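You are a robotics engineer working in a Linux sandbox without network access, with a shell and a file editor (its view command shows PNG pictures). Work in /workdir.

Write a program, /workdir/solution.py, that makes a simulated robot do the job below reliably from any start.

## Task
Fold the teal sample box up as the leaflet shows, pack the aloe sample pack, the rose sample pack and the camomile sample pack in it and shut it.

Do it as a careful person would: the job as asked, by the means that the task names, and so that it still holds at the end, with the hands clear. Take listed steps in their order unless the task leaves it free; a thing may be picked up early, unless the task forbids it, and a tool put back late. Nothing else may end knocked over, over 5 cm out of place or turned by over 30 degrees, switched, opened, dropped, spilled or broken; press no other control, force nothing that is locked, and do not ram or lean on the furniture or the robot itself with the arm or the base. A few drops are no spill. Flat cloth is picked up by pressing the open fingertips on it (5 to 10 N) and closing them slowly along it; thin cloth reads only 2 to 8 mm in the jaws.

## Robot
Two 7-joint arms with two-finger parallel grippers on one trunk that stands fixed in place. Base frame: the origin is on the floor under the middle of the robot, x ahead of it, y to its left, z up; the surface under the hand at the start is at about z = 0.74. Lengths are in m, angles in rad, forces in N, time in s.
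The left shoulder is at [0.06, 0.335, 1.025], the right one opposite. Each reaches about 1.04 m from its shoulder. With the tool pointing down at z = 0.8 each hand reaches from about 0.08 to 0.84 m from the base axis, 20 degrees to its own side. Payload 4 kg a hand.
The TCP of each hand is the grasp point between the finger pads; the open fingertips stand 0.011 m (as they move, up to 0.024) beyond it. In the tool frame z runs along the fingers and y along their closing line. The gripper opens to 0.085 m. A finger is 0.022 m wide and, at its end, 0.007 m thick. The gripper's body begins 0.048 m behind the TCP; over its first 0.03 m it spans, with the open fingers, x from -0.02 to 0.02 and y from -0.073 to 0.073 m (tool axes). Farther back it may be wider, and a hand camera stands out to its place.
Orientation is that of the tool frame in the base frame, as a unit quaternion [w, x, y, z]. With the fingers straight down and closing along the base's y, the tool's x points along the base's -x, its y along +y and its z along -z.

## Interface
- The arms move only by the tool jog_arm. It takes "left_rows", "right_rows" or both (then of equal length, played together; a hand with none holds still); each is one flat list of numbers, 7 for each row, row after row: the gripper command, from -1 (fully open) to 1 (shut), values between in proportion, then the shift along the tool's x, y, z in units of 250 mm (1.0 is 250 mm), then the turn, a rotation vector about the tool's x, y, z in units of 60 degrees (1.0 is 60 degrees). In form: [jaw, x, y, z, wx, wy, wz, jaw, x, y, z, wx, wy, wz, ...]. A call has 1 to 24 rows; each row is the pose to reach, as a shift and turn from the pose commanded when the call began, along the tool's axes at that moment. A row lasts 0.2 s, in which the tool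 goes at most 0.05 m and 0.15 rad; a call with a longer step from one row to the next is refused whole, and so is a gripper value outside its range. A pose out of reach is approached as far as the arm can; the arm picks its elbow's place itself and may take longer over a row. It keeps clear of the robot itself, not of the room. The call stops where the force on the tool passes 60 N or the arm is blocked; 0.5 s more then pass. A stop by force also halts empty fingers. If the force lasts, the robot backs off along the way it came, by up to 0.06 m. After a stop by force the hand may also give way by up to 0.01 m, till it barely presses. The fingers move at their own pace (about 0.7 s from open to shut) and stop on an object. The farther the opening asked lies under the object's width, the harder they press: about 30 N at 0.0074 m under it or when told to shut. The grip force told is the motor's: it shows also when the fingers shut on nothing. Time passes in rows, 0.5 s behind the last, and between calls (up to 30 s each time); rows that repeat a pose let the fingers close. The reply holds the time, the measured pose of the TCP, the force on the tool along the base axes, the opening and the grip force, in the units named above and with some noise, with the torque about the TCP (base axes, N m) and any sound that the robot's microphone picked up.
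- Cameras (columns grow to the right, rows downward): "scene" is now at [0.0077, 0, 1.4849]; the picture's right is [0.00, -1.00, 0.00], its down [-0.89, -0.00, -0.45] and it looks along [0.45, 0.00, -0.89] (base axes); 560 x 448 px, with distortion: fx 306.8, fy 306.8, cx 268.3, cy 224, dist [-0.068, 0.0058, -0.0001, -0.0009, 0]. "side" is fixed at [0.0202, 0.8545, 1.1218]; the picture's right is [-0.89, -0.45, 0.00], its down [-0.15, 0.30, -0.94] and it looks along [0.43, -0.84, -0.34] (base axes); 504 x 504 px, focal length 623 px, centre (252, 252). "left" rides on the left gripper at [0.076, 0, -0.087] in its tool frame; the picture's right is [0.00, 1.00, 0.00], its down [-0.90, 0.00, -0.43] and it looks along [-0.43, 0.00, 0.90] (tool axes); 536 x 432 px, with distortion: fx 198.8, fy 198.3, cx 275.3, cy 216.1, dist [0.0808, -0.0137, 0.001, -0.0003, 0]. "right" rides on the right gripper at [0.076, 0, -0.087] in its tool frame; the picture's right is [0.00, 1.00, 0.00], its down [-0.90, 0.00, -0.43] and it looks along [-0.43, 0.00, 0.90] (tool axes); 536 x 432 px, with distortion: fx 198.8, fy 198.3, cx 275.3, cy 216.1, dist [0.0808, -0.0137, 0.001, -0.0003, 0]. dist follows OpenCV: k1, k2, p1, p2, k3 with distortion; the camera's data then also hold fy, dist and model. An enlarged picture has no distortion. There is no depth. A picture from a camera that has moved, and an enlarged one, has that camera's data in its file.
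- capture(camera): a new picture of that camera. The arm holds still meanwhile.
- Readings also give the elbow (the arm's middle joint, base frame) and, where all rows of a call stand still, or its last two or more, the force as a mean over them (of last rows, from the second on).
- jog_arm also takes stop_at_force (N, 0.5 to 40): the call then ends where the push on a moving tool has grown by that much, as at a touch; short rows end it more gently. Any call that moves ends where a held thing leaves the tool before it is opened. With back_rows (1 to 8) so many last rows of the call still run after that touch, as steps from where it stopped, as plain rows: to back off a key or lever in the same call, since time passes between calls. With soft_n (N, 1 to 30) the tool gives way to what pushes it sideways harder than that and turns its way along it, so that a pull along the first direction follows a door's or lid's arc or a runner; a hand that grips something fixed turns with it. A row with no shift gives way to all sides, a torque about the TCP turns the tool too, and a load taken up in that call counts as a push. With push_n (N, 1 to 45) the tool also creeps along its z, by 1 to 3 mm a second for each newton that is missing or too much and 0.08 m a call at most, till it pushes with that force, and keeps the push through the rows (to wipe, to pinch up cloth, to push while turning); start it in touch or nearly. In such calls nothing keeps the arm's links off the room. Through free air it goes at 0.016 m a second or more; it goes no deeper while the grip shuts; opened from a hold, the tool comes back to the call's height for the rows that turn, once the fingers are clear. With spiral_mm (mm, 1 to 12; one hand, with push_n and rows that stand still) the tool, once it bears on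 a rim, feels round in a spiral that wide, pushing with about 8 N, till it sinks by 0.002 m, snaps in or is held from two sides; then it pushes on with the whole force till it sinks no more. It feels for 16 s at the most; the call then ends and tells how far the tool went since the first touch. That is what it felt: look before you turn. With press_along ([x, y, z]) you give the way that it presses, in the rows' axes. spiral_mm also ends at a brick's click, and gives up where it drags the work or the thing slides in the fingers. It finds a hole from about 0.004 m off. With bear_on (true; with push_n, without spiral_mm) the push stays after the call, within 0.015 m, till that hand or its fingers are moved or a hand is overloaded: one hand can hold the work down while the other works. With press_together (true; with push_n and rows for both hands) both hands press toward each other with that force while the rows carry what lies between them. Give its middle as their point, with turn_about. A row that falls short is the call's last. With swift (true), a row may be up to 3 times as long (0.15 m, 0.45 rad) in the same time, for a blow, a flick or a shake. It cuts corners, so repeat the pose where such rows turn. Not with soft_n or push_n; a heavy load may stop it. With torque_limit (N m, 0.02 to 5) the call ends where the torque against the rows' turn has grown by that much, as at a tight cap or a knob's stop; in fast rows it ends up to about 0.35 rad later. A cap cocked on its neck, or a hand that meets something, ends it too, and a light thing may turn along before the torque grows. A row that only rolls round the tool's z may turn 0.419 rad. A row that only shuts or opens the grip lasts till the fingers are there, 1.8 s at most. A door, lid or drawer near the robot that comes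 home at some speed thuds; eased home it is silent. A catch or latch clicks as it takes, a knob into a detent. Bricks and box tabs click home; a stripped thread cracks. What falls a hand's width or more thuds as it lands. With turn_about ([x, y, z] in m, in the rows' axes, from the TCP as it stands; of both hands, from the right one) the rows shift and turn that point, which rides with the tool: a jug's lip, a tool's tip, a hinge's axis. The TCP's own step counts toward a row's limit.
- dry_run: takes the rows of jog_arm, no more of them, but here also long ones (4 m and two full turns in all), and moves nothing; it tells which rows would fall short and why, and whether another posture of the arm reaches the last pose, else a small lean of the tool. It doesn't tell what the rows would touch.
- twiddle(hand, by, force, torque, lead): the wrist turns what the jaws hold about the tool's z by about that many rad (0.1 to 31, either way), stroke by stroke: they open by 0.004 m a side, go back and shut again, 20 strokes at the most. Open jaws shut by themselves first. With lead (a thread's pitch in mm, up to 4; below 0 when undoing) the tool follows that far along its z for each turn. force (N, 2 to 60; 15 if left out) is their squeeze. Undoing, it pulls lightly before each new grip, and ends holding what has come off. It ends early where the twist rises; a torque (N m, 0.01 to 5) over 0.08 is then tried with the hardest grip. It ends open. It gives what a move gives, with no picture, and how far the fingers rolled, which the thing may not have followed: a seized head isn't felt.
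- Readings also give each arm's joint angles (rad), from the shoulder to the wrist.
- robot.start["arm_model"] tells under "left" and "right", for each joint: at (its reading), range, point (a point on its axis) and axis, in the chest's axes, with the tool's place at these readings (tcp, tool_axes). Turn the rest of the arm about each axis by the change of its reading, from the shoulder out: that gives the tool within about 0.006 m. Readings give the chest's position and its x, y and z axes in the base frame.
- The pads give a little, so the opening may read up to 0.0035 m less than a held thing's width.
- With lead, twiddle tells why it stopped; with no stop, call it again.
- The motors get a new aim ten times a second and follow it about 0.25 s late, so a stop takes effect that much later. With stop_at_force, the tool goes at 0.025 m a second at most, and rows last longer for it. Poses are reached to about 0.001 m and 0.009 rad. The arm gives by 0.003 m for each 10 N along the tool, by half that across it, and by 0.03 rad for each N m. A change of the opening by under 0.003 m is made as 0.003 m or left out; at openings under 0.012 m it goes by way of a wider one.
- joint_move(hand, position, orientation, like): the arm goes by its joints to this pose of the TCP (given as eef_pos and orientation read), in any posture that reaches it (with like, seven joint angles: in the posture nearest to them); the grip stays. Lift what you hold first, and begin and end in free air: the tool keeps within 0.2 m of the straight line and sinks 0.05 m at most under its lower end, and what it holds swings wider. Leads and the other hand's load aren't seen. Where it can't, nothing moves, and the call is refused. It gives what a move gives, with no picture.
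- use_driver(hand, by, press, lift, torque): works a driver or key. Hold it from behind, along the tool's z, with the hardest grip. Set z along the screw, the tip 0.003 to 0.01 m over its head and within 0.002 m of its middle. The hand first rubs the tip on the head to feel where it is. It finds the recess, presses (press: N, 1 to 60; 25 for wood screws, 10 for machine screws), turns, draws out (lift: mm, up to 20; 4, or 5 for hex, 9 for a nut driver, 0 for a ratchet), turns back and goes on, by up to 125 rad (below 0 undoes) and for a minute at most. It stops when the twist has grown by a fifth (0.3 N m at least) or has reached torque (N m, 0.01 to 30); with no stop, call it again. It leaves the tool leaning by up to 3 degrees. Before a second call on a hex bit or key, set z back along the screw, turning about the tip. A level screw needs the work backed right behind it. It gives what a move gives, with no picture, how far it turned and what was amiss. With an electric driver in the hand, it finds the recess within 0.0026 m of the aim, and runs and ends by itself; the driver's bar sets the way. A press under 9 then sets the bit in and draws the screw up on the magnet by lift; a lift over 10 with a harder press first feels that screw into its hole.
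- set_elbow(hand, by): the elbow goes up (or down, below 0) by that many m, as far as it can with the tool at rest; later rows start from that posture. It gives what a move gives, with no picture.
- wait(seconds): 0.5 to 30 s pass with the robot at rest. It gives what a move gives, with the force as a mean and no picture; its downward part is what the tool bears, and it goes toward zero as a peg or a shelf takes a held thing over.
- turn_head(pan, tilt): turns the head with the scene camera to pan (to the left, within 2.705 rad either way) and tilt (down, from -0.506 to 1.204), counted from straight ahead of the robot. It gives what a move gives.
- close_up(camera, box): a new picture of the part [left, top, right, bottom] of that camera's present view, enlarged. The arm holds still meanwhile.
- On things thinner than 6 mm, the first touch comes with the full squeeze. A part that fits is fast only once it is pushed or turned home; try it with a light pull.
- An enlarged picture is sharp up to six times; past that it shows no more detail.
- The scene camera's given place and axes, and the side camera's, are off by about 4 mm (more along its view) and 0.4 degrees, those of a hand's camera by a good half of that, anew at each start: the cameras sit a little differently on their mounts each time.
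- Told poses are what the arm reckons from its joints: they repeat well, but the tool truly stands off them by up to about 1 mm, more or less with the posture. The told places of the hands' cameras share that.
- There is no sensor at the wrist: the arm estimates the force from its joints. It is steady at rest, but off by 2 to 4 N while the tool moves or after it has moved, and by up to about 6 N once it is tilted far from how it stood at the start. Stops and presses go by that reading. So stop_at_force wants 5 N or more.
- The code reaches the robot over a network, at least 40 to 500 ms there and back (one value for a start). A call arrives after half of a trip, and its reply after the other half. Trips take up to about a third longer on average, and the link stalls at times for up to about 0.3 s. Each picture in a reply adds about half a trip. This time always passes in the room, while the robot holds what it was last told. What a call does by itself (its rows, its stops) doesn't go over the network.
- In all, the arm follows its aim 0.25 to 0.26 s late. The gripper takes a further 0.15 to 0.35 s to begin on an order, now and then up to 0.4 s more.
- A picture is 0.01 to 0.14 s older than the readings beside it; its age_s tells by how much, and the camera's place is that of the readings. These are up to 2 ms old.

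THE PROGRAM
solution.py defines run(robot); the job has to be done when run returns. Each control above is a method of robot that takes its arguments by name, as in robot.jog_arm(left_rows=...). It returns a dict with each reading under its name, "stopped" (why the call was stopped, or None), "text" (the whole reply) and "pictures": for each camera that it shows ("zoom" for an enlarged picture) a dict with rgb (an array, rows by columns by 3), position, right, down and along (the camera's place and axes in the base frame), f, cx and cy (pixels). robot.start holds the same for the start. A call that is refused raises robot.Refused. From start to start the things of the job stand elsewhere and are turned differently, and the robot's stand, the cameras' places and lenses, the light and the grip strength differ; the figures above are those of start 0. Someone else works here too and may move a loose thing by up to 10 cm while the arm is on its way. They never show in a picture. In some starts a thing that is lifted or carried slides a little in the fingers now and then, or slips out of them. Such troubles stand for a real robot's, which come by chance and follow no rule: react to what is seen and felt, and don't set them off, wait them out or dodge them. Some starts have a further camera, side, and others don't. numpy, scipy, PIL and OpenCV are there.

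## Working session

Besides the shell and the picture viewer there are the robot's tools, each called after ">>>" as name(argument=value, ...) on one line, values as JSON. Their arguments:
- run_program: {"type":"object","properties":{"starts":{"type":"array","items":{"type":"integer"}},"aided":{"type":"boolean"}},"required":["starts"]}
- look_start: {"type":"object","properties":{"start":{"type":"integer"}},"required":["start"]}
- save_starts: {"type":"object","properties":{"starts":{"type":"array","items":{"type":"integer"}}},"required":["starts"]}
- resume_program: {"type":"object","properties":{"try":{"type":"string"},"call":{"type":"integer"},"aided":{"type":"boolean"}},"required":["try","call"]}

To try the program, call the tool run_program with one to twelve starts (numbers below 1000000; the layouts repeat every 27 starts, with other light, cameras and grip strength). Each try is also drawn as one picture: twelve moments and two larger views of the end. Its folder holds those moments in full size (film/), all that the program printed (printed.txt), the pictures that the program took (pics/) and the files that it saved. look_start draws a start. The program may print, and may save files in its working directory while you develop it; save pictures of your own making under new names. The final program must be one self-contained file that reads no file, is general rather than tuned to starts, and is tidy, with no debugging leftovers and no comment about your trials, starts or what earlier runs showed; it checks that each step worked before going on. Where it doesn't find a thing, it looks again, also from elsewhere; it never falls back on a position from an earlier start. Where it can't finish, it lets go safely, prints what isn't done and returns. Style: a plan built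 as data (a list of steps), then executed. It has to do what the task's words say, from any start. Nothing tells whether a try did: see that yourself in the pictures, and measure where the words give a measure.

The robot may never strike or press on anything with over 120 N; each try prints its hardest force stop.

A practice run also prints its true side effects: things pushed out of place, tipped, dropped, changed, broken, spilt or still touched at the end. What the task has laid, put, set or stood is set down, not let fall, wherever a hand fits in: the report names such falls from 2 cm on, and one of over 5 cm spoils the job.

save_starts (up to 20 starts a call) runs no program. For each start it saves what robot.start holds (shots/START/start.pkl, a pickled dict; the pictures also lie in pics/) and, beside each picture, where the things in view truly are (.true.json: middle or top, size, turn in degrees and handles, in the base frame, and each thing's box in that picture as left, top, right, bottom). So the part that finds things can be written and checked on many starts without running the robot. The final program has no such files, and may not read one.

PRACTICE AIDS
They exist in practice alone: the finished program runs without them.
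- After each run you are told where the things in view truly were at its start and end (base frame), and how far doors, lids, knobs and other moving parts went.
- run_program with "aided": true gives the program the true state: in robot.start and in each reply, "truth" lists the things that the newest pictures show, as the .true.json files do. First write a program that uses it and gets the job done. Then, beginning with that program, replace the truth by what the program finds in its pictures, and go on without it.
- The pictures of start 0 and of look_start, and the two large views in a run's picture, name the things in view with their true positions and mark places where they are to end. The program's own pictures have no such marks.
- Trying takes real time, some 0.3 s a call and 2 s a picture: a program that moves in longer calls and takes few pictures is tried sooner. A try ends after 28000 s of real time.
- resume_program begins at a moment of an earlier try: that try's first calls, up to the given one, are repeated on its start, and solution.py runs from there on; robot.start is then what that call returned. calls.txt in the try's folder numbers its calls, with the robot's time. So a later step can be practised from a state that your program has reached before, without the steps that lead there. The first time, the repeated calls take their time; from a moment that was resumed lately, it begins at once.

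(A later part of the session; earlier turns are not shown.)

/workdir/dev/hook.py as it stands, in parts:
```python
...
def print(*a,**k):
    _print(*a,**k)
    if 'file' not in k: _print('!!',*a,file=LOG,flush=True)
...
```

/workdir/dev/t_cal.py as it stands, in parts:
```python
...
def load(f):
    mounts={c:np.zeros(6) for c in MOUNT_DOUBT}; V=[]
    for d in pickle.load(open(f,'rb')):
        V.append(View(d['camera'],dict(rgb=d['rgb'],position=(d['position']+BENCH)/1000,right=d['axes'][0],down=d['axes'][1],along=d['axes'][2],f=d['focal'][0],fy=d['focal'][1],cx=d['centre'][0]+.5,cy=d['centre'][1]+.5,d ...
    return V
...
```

View /tmp/m.png

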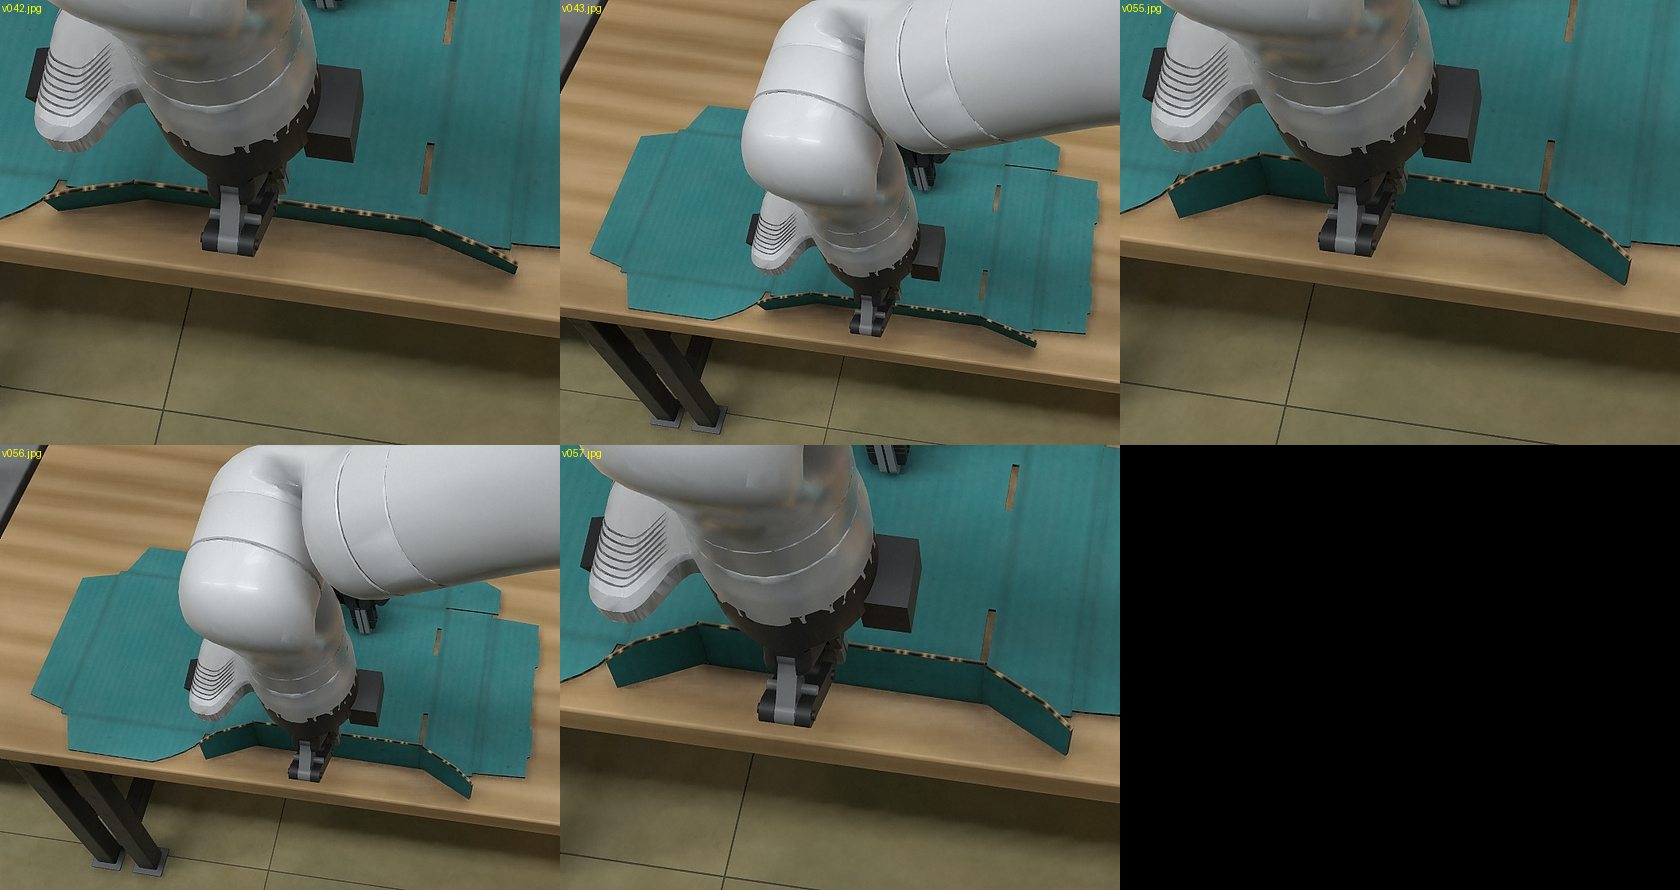

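```bash
cd /workdir && cat dev/s1.py | cut -c1-240 | head -120; grep -h "look#\|go#" runs/033_start24/log.txt | sed -n 28,48p | cut -c1-220
```

```text
def tip(R,p,n):
    n=np.array(n,float); c=max([(x,y,z) for x in (-11,11) for y,z in ((-7,0),(7,0),(-13.5,-6),(13.5,-6))],key=lambda c:n@R@c)
    return at(R,np.array(p,float)-n*(n@R@c),0)
def SP(R,sx,A,r=40,y=0): return tip(R,(sx*(101.6+r*cosd(A)+1.5*sind(A)),y,1.5+r*sind(A)-1.5*cosd(A)),(-sx*sind(A),0,cosd(A)))
def s_push(g):
    R=ori(0)
    place(g,'left',(170,75,200),R); place(g,'right',(-150,-150,200),ori(90))
    g.go(left=[at(R,(170,75,10),85),at(R,(170,75,0.3),85)]); g.go(left=[at(R,(161.5-62,75,0.3),85)],step=8,tag='pushed')
    g.go(left=[at(R,(105,75,3),85),at(R,(105,75,150),0)]); g.look(); g.frame()
def s_near(g):
    hold(g,'left',ori(0,10,10),60,0)
    def W(x,z,lean,gap): return at(ori(90,-lean),(x,0,z),gap,(0,-gap/2,0))
    g.go(right=[W(-153,100,15,85),W(-153,10,15,85)]); g.go(right=[W(-153,-15,15,85)],step=10)
    g.go(right=[W(-101.6-49*cosd(a)+4+5,49*sind(a)-15,15,85) for a in lin(0,50,11)]+[W(-112,28,10,50),W(-96,33,10,35),W(-88,33,10,35)],step=5,tag='100'); g.look(); g.frame()
    R=ori(90,-12)
    g.go(right=[W(-135,33,10,35),W(-135,70,10,35),at(R,(-165,0,70)),at(R,(-165,0,25))])
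    g.go(right=[SP(R,-1,a) for a in lin(50,140,12)]+[SP(R,-1,a) for a in lin(144,156,4)]+[SP(R,-1,156)]*16,tag='over'); g.look()
    g.go(right=[SP(R,-1,a) for a in lin(150,70,6)]+[up(SP(R,-1,70),40)]); g.look(); g.frame()
def s_far(g):
    G=at(ori(90,0,-10),(-101.6,0,12),3,jaw=0)
    g.go(right=[(up(G,60)[0],G[1],40)]); g.go(right=[(G[0],G[1],40),G,G,G],step=20,tag='grip')
    RL=ori(0,15)
    def W(x,z,R=RL): return at(R,(x,0,z),0,(-11,0,0))
    g.go(left=[up(cur(g,'left'),50),W(165,40),W(165,8)])
    g.go(right=[moved(G,rx(-a),(0,300,0)) for a in lin(0,8,5)],tag='lift'); 
    g.go(left=[W(142,8)],step=5,tag='touch')
    g.go(right=[moved(G,rx(-a),(0,300,0)) for a in lin(8,0,9)],left=[W(x,8) for x in lin(142,140,9)],tag='lower')
    def H(gap,z): return at(ori(90),(-103.5,0,z),gap,(0,-gap/2,0))
    g.go(right=[H(gp,14) for gp in lin(8,60,14)]+[H(60,14)],tag='opened'); g.look()
    g.go(left=[W(136,8)],tag='pre')
    g.go(right=[H(60,z) for z in lin(14,-12,8)],left=[W(x,8) for x in lin(136,128,8)],tag='press'); g.look()
    g.go(left=[W(101.6+49*cosd(a)-15,49*sind(a)-16) for a in lin(30,55,6)],step=3,tag='55'); g.look(); g.frame()
    R=ori(0)
    g.go(left=[SP(R,1,a) for a in lin(80,140,8)]+[SP(R,1,a) for a in lin(144,156,4)]+[SP(R,1,156)]*16,tag='over'); g.look()
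    g.go(left=[SP(R,1,a) for a in lin(150,70,6)]+[up(SP(R,1,70),110)])
    c=cur(g,'right'); g.go(right=[up(c,26),moved(c,d=(-15,0,26)),moved(c,d=(-15,0,110))]); g.look(); g.frame()
def ear(g,h,R,sx,sy,A=150,r=42,z=22,A0=-45,dwell=2):
    def E(a):
        n=np.array([-sx*cosd(a),-sy*sind(a),0]); d=np.array([-sx*sind(a),sy*cosd(a),0])
        ext=abs(n@R[:,0])*11+abs(n@R[:,1])*11
        return at(R,np.array([sx*101.6,sy*83.2,z])+r*d-n*(1.5+ext),0)
    g.go(**{h:[up(E(A0),70),E(A0)]})
    g.go(**{h:[E(a) for a in lin(A0,A,18)]+[E(A)]*dwell},tag='ear'); g.look()
    g.go(**{h:[E(a) for a in lin(A,50,8)]+[up(E(50),70)]}); g.look()
def s_fears(g):
    g.go(right=[up(cur(g,'right'),30),((-100,-120,150),ori(90),0)])
    hold(g,'left',ori(0,0,25),0,60,8)
    ear(g,'right',ori(90),-1,-1); ear(g,'right',ori(90),1,-1)
    g.go(left=[up(cur(g,'left'),100)]); g.look(); g.frame()
def chain(h1,h2,h3,r,off=1.5):
    a=np.cumsum([h1,h2,h3]); L=np.array([48.9,6.8,r])
    return -86.4-(L*cosd(a)).sum()-off*sind(a[2]), 1.5+(L*sind(a)).sum()-off*cosd(a[2])
def T5(h1,h2,h3,az,lean,r=32):
    a=h1+h2+h3; return tip(ori(az,0,-lean),[0,*chain(h1,h2,h3,r)],[0,sind(a),cosd(a)])
def s_front(g):
    RL=ori(-90,0,30); RR=ori(90,0,-40); X=0
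    G=at(RL,(-101.6,10,16),3,jaw=0)
    place(g,'left',up(G,100)[0],RL)
    g.go(left=[(up(G,60)[0],RL,45),(G[0],RL,45)],step=20); g.go(left=[G,G,G],tag='grip')
    D=np.array([25,45,0.])
    def L(a,d): return moved(G,rx(-a),(0,339,0),D*d)
    g.go(left=[L(5,0),L(5,1)],step=10,tag='moved'); g.o=g.o+g.B@D; g.look()
    def F(y,z,s): return at(RR,(X,y,z),0,(11,0,-s))
    g.go(right=[F(-205,110,0),F(-205,36,0)]); g.go(right=[F(-180,36,0)],step=6,tag='under')
    g.go(left=[L(a,0) for a in lin(5,-0.3,6)],right=[F(*chain(a,5,4,47),15) for a in lin(26,45,8)],tag='curl')
    g.go(right=[T5(a,6,5,az,l) for a,az,l in zip(lin(50,92,12),lin(90,0,12),lin(40,30,12))],tag='up'); g.look('side')
    g.go(right=[T5(92,a,b,0,l,28) for a,b,l in zip(lin(10,55,10),lin(6,15,10),lin(30,0,10))],tag='over'); g.look('side')
    g.go(right=[T5(91,a,b,0,0,28) for a,b in ((60,15),(70,15),(80,15),(90,15),(90,22),(90,28))],tag='pre'); g.zoom('side',(0,-100,40),160)
def s_tuck(g):
    def S(y,z,lam,gap,jaw=None): return at(ori(0,0,-lam),(0,y,z),gap,(0,gap/2,0),jaw)
    g.go(right=[moved(cur(g,'right'),d=(0,-8,30)),moved(cur(g,'right'),d=(0,-45,62)),moved(cur(g,'right'),d=(0,-90,80))],step=15,tag='off')
    g.go(right=[S(-165,110,58,42),S(-150,45,58,42)]); g.go(right=[S(-118,28,58,42),S(-95,35,58,42),S(-83,36,52,42)],step=8,tag='back'); g.zoom('side',(0,-100,40),160)
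    def C(e):
        f=(21-e)/111; lam=39*(1-f); y=-79.6+27*cosd(e)-1.5*sind(e); z=50.4+27*sind(e)+1.5*cosd(e); w=y+87.9
        return S(-83-2*f,z-w*np.tan(np.radians(lam)),lam,w/cosd(lam))
    for a,b in ((21,-15),(-15,-45),(-45,-75)):
        g.go(right=[C(s) for s in lin(a,b,8)],tag=f'c{b}'); g.zoom('side',(0,-100,40),160)
    g.go(right=[S(-86,22,0,10,0)]*3,tag='pinch'); g.zoom('side',(0,-100,40),160)
    g.go(right=[(*S(-87.5,23,0,10)[:2],40)]*3,tag='let'); g.zoom('side',(0,-100,40),160)
def s_seat(g):
    R=ori(0); g.go(right=[at(R,(0,-83,75),60)]); g.go(right=[at(R,(0,-81,62))]*2)
    g.go(right=[at(R,(0,-81,40))],step=4,tag='seat'); g.zoom('side',(50,-80,25),60)
    g.go(right=[at(R,(0,-83,75))]); g.go(right=[at(R,(0,-83,75),40)]); g.zoom('side',(50,-80,25),60)
    G=at(R,(0,-83,14),10,jaw=0)
    g.go(right=[(G[0],R,40),G,G,G],step=20,tag='grip')
    c=cur(g,'left'); g.go(left=[(c[0],c[1],45)]*3); g.go(left=[up(cur(g,'left'),90)]); g.look()
def s_bears(g):
    R=ori(0,0,20)
    g.go(left=[at(R,(-120,120,110))])
    ear(g,'left',R,-1,1,172,40,dwell=15); ear(g,'left',R,1,1,172,40,dwell=15)
def lid(w,b): return moved(w,rx(b),(0,86.6,1.5))
def s_back(g):
    G=cur(g,'right'); R=ori(0,0,90)
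    def P(w,a): return moved(w,rx(a),(0,-88,0))
    g.go(right=[P(G,a) for a in lin(0,16,5)],left=[at(ori(0,0,30),(0,330,250),85)],tag='pitch'); g.look()
    g.go(left=[P(lid(at(R,(0,375,1.5),85),-3),16)]); g.go(left=[P(lid(at(R,(0,310,1.5),3,jaw=85),-3),16)],step=15)
    W=at(R,(0,310,1.5),3,jaw=0)
    g.go(left=[P(lid(W,-3),16)]*3,tag='flap'); g.look()
    g.go(right=[P(G,a) for a in lin(16,0,10)],left=[P(lid(W,b),a) for a,b in zip(lin(16,0,10),lin(-3,45,10))],tag='45'); g.look()
    g.go(left=[lid(W,b) for b in lin(45,98,10)]+[lid(W,98)]*10,tag='up'); g.zoom('side',(0,100,100),250)
    g.go(left=[lid(W,b) for b in lin(98,52,10)],tag='down'); g.go(left=[lid((*W[:2],60),52)]*3); g.go(left=[lid(at(R,(0,375,1.5),60),52)]); g.zoom('side',(0,100,100),250); g.look()
def lidang(g):
    p=g.B.T@(np.array(g.T['lid']['centre'])*1000-g.o); return np.degrees(np.arctan2(p[2]-1.5,p[1]-86.6))
def s_wing(g,sx,b=36):
    Z=lambda: g.zoom('side',(sx*60,230,130),130)
    az=0 if sx>0 else 180; R=ori(az,0,90)
    w=lid(at(R,(sx*124,350,1.5),70),b); g.go(left=[lid(at(ori(-90,0,80),(sx*60,370,30),70),b),w])
    W=at(R,(sx*126,264,1.5),3,jaw=0)
    g.go(left=[lid((*W[:2],70),b)]+[lid(W,b)]*3,step=15,tag='grip'); Z()
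    def tw(w,A): return lid(moved(w,ry(-sx*A),(sx*97,0,1.5)),b)
    g.go(left=[tw(W,A) for A in lin(0,110,15)]+[tw(W,110)]*5,tag='twist'); Z()
    g.go(left=[tw(W,A) for A in lin(110,62,8)]); g.go(left=[tw((*W[:2],25),62)]*2+[tw(at(R,(sx*124,360,1.5),25),62)]); g.look()
def s_crease(g,sx,b=40):
    Z=lambda: g.zoom('side',(sx*60,230,50),130)
    def K(x,z,qx=40,lam=None):
        gap=min(85,np.hypot(x-qx,z-4)); lam=np.degrees(np.arctan2(z-4,x-qx)) if lam is None else lam
        return at(ori(-90,-sx*lam,0),(sx*x,235,z),gap,(0,-sx*gap/2,0))
    def A(a,r=31): return 97+r*cosd(a)+1.5*sind(a),1.5+r*sind(a)-1.5*cosd(a)
    w=K(123,22)
    def lid(w,a): return moved(w,d=(0,158*(cosd(a)-1),158*sind(a)))
 look#41 [334.2 120.2  -0.8] off 1.7 [0.94] err [-0.8 -0.8] 0.2 
  go#42 t88 l [ 64.2   3.4 109.2] F[2 2 1] g0.0/18 q[-0.2  0.7 -0.8  1.9  0.4  0.9 -0.8] | r [ 37.5 -48.3 112.8] F[1 0 2] g0.0/18
 look#43 [334.2 120.1  -0.7] off 0.1 [0.95] err [-0.8 -0.9] 0.3 
  go#44 t91 l [64.3  4.5 27.6] F[-4  6 28] g0.0/12 q[-0.1  0.9 -0.7  1.9  0.5  0.7 -0.8] | r [ 37.1 -48.1 112.9] F[1 0 1] g0.0/17
 look#45 [334.3 120.1  -0.7] off 0.1 [0.95] err [-0.7 -0.9] 0.3 
  go#46 t95 l [64.4  4.4 27.6] F[-4  6 28] g0.0/12 | r [-110.3   -0.6    6. ] F[ 0 -1  0] g85.3/0 q[ 1.2  0.8 -0.3  1.8  0.9  0.7 -0.6]
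  go#47 t100 l [67.6  3.6 27.5] F[ 0  4 25] g0.0/11 | r [-77.9   0.6  57.6] F[-5 -1 -1] g36.0/3 q[ 1.   0.8 -0.5  1.7  0.7  0.8 -0.3]
  go#48 t102 l [67.6  3.5 27.5] F[ 0  4 26] g0.0/12 | r [-121.1   -0.4   95.3] F[0 0 1] g34.9/0 q[ 1.   0.7 -0.5  1.7  0.7  0.9 -0.3]
  go#49 t104 l [67.6  3.5 27.5] F[ 0  4 26] g0.0/12 | r [-169.4    0.1   93.1] F[1 0 0] g0.0/18 q[ 1.2  0.7 -0.5  1.8  0.7  0.9 -0.5]
 look#50 [338.3 118.8  -0.5] off 4.6 [0.95] err [-0.7 -1.2] 0.5 near side 51/51
  go#51 t107 l [63.6  4.6 27.5] F[ 0  4 25] g0.0/12 | r [-170.2   -0.5   43.3] F[ 0 -1  0] g0.0/18 q[ 1.2  0.8 -0.4  1.8  0.8  0.8 -0.5]
  go#53 t117 l [63.7  4.6 27.5] F[ 0  4 25] g0.0/12 | r [-135.2   -0.3  117.2] F[ 1 -1  0] g0.0/18 q[ 1.1  0.6 -0.5  1.7  0.7  0.9 -0.4]
 look#55 [338.4 119.2  -0.8] off 0.9 [0.95] err [-0.6 -0.8] 0.2 near side 73/73, near front ear -12/-15, near back ear -12/-16
  go#57 t121 l [ 60.2   5.6 112.3] F[ 0 -1 -1] g0.0/18 q[-0.2  0.7 -0.9  1.9  0.4  0.9 -0.8] | r [-135.3   -0.9  117. ] F[1 0 0] g0.0/18
  go#58 t123 l [ 64.7   4.3 108.8] F[1 1 2] g0.0/18 q[-0.2  0.7 -0.8  1.8  0.4  0.9 -0.8] | r [-135.2   -0.9  117. ] F[1 0 0] g0.0/18
 look#59 [336.7 119.8  -0.8] off 1.9 [0.95] err [-0.3 -0.2] 0.2 near side 73/73, near front ear -12/-15, near back ear -12/-16
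  go#60 t126 l [64.6  4.2 27.5] F[-2  5 30] g0.0/12 q[-0.1  0.9 -0.7  1.9  0.5  0.7 -0.8] | r [-133.9   -1.5  117.1] F[1 0 0] g0.0/17
 look#61 [336.7 119.8  -0.8] off 0.1 [0.95] err [-0.3 -0.2] 0.2 near side 73/73, near front ear -12/-15, near back ear -12/-16
  go#62 t128 l [64.7  4.  27.5] F[-2  4 29] g0.0/12 | r [-169.5   -0.1   93.2] F[ 1 -1  0] g0.0/18 q[ 1.2  0.7 -0.5  1.8  0.7  0.9 -0.5]
 look#63 [336.7 119.7  -0.8] off 0.1 [0.95] err [-0.3 -0.3] 0.2 near side 73/73, near front ear -12/-15, near back ear -12/-16
  go#64 t130 l [64.7  4.2 27.5] F[-2  4 30] g0.0/12 | r [-170.2   -0.    43.7] F[ 0 -1  0] g0.0/18 q[ 1.2  0.8 -0.4  1.8  0.8  0.8 -0.5]
```

```bash
cd /workdir && grep -v "joints allow a turn about the tool's z of: \[[-0-9., ]*\]\"\]$" runs/033_start24/log.txt | sed -n 1,30p | cut -c1-250; grep "out of reach" runs/033_start24/log.txt | head -2; sed -n 22,27p runs/033_start24/calls.txt | cut -c1-300; python3 -c "
import pickle;L=pickle.load(open('dev/layouts.pkl','rb'));print(type(L)); 
for k in list(L)[:1]: print(L[k] if isinstance(L,dict) else k)"
```

```text
== 0 find the blank and the bench's edge call 0 t 0
  go#5 t21 l [-74.3 197.2 189.8] F[1 0 1] g85.3/0 q[-0.7  0.5 -1.3  2.   0.5  1.   1. ] | r [ 213.8 -283.3  289.7] F[ 1  0 -1] g85.3/0
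  go#7 t28 l [-13.5 -40.1 189.9] F[0 0 1] g85.3/0 q[ 0.6  0.4 -0.4  1.8  0.2  1.  -2.4] | r [ 213.8 -283.2  289.7] F[ 1  0 -1] g85.3/0
  go#9 t32 l [-145.4  296.6  190. ] F[0 0 2] g85.3/0 q[-1.4  0.7 -1.5  2.1  0.5  1.  -0.3] | r [  64.4 -201.8  189.3] F[1 1 1] g85.3/0 q[-0.8  0.4 -1.3  2.2  0.1  0.7  1. ]
   pack aloe scene (array([ 262.6, -234.1]), 69, array([52.5, 96.9])) true [0.264, -0.233, 0.752] -111.0
   pack rose scene (array([ 404.3, -212.3]), 90, array([55., 68.])) true [0.405, -0.225, 0.752] -88.0
   pack camomile scene None true [0.534, -0.215, 0.752] -108.0
== 1 slide the blank to the bench's edge call 12 t 32
  go#13 t38 l [ 29.  207.3  68.6] F[1 1 2] g0.0/18 q[-0.6  1.  -1.1  1.8  0.8  1.  -0.4] | r [ 29.9 -48.2  69.2] F[1 0 0] g0.0/17 q[ 0.5  0.6 -0.3  2.2  0.3  0.1  0.2]
 look#14 [352.4  47.3 -25.5] off 0.1 [0.93] err [-0.6 -0.7] 0.5 
  go#15 t41 l [ 29.2 206.6  26.2] F[-3  1 14] g0.0/18 q[-0.5  1.1 -1.1  1.8  0.9  0.9 -0.4] | r [ 29.5 -47.8  28.9] F[ 0 -2 14] g0.0/12 q[ 0.6  0.7 -0.2  2.2  0.3 -0.1  0.2]
  go#16 t44 l [  0.1 270.2  26.5] F[ 2  0 10] g0.0/18 q[-0.7  1.1 -1.1  1.8  0.9  0.9 -0.3] | r [ 0.3 16.6 29.2] F[ 3 -5 14] g0.0/12 q[ 0.7  0.7 -0.2  2.   0.2  0.1  0.1]
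 look#17 [355.5 110.5 -25. ] off 11.2 [0.93] err [-0.5 -0.5] -0.0 
  go#18 t46 l [ 21.8 218.5  26.2] F[ 3  0 10] g0.0/18 q[-0.7  1.1 -1.1  1.8  0.9  0.9 -0.2] | r [ 18.3 -34.7  28.7] F[ 5 -4 13] g0.0/12 q[ 0.8  0.7 -0.1  2.   0.2  0.1  0.1]
 look#19 [354.  118.2 -25.2] off 3.2 [0.93] err [ 0.  -0.8] -0.2 
  go#20 t50 l [-83.9 198.7  26.6] F[ 8  2 12] g0.0/18 q[-0.9  0.9 -0.9  2.3  1.   0.5 -0.7] | r [ 15.8 -34.7  28.8] F[-1 -5 16] g0.0/12 q[ 0.5  0.8 -0.5  1.9  0.4  0.2  0.4]
 look#23 [337.9 125.4 -13.8] off 38.5 [0.13, 0.98, 0.92] err [-1.1 -0.6] 0.2 
  go#24 t54 l [-77.5 190.6  26.2] F[ 8  5 12] g0.0/18 q[-0.8  0.7 -0.6  2.5  1.1  0.1 -1. ] | r [ 30.6 -38.8  28.8] F[-3 -3 13] g0.0/12 q[ 0.4  0.9 -0.6  1.8  0.5  0.4  0.6]
 look#25 [333.4 122.9  -6.2] off 17.2 [0.93] err [-0.6 -0.1] -0.2 
  go#26 t56 l [-49.4 201.4  26.5] F[ 9  5 14] g0.0/18 q[-0.8  0.7 -0.6  2.5  1.2  0.1 -1.1] | r [ 29.8 -39.4  28.8] F[-4 -3 14] g0.0/12 q[ 0.3  0.9 -0.7  1.8  0.5  0.4  0.7]
!! Could not slide the blank to the bench's edge: left hand out of reach, approached as far as the arm can: row 1 (row 1: joint 4 at its end (1 is at the shoulder); short by 0.003 m and 0.017 rad)
  go#27 t60 l [-58.4 217.  195.2] F[ 1 -1  2] g0.0/18 q[-1.6  0.6 -1.7  2.3  0.4  0.9 -0.6] | r [ 30.  -39.1  28.9] F[-4 -3 15] g0.0/12
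  go#29 t66 l [ 64.1 309.2 270.4] F[ 1 -1  0] g0.0/18 | r [ 41.  -62.  194.5] F[0 0 0] g0.0/17 q[ 0.1  0.6 -0.9  1.7  0.3  0.8  0.8]
  go#31 t72 l [ 30.1 206.1  68.2] F[0 1 0] g0.0/18 q[-0.8  0.7 -0.9  2.2  0.5  0.6 -0.3] | r [ 30.8 -48.   68.7] F[0 0 0] g0.0/18 q[ 0.4  0.7 -0.6  1.9  0.6  0.3  0.1]
 look#32 [335.2 122.3  -6.1] off 2.2 [0.93] err [-0.8 -0.7] -0.1 
  go#33 t75 l [ 31.3 206.1  26.2] F[ 0  2 17] g0.0/18 q[-0.7  0.8 -0.8  2.2  0.6  0.5 -0.3] | r [ 31.  -47.4  29. ] F[-1 -3 12] g0.0/12 q[ 0.5  0.8 -0.5  2.   0.6  0.2  0.1]
  go#34 t77 l [ 12.7 206.6  26.1] F[ 9  1 14] g0.0/18 q[-0.8  0.7 -0.7  2.3  0.6  0.3 -0.4] | r [ 32.6 -46.   28.8] F[-4 -4 13] g0.0/13 q[ 0.4  0.8 -0.6  1.9  0.6  0.3  0.2]
 look#35 [333.3 122.4  -3.7] off 11.0 [0.94] err [-0.7 -0.6] 0.3 
  go#36 t79 l [ 11.2 205.1  26.2] F[ 9  1 14] g0.0/18 q[-0.7  0.7 -0.7  2.3  0.6  0.3 -0.4] | r [ 36.2 -47.2  28.8] F[-5 -2 14] g0.0/13 q[ 0.3  0.9 -0.6  1.9  0.6  0.3  0.3]
 look#37 [333.2 121.2  -1.7] off 5.5 [0.95] err [-0.8 -0.8] 0.3 
   >> ['left hand out of reach, approached as far as the arm can: row 1 (row 1: joint 4 at its end (1 is at the shoulder); short by 0.003 m and 0.017 rad)', "left joints allow a turn about the tool's z of: [4.538, -3.665]", "right joints allow a turn about the tool's z of: [5.061, -2.967]"]
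!! Could not slide the blank to the bench's edge: left hand out of reach, approached as far as the arm can: row 1 (row 1: joint 4 at its end (1 is at the shoulder); short by 0.003 m and 0.017 rad)
22 51.2 s close_up
23 52.1 s close_up
24 54.4 s jog_arm
25 54.9 s close_up
26 56.5 s jog_arm
27 60.4 s jog_arm
<class 'dict'>
{'o': array([186.51381969, 586.27440117,   0.        ]), 'ang': np.float64(0.0), 'box': array([425.51381969,  95.27440117,   7.74245565]), 'packs': [(np.float64(295.0), np.float64(-163.0), -79.0), (np.float64(403.0), np.float64(-243.0), -70.0), (np.float64(510.0), np.float64(-224.0), -65.0)]}
```

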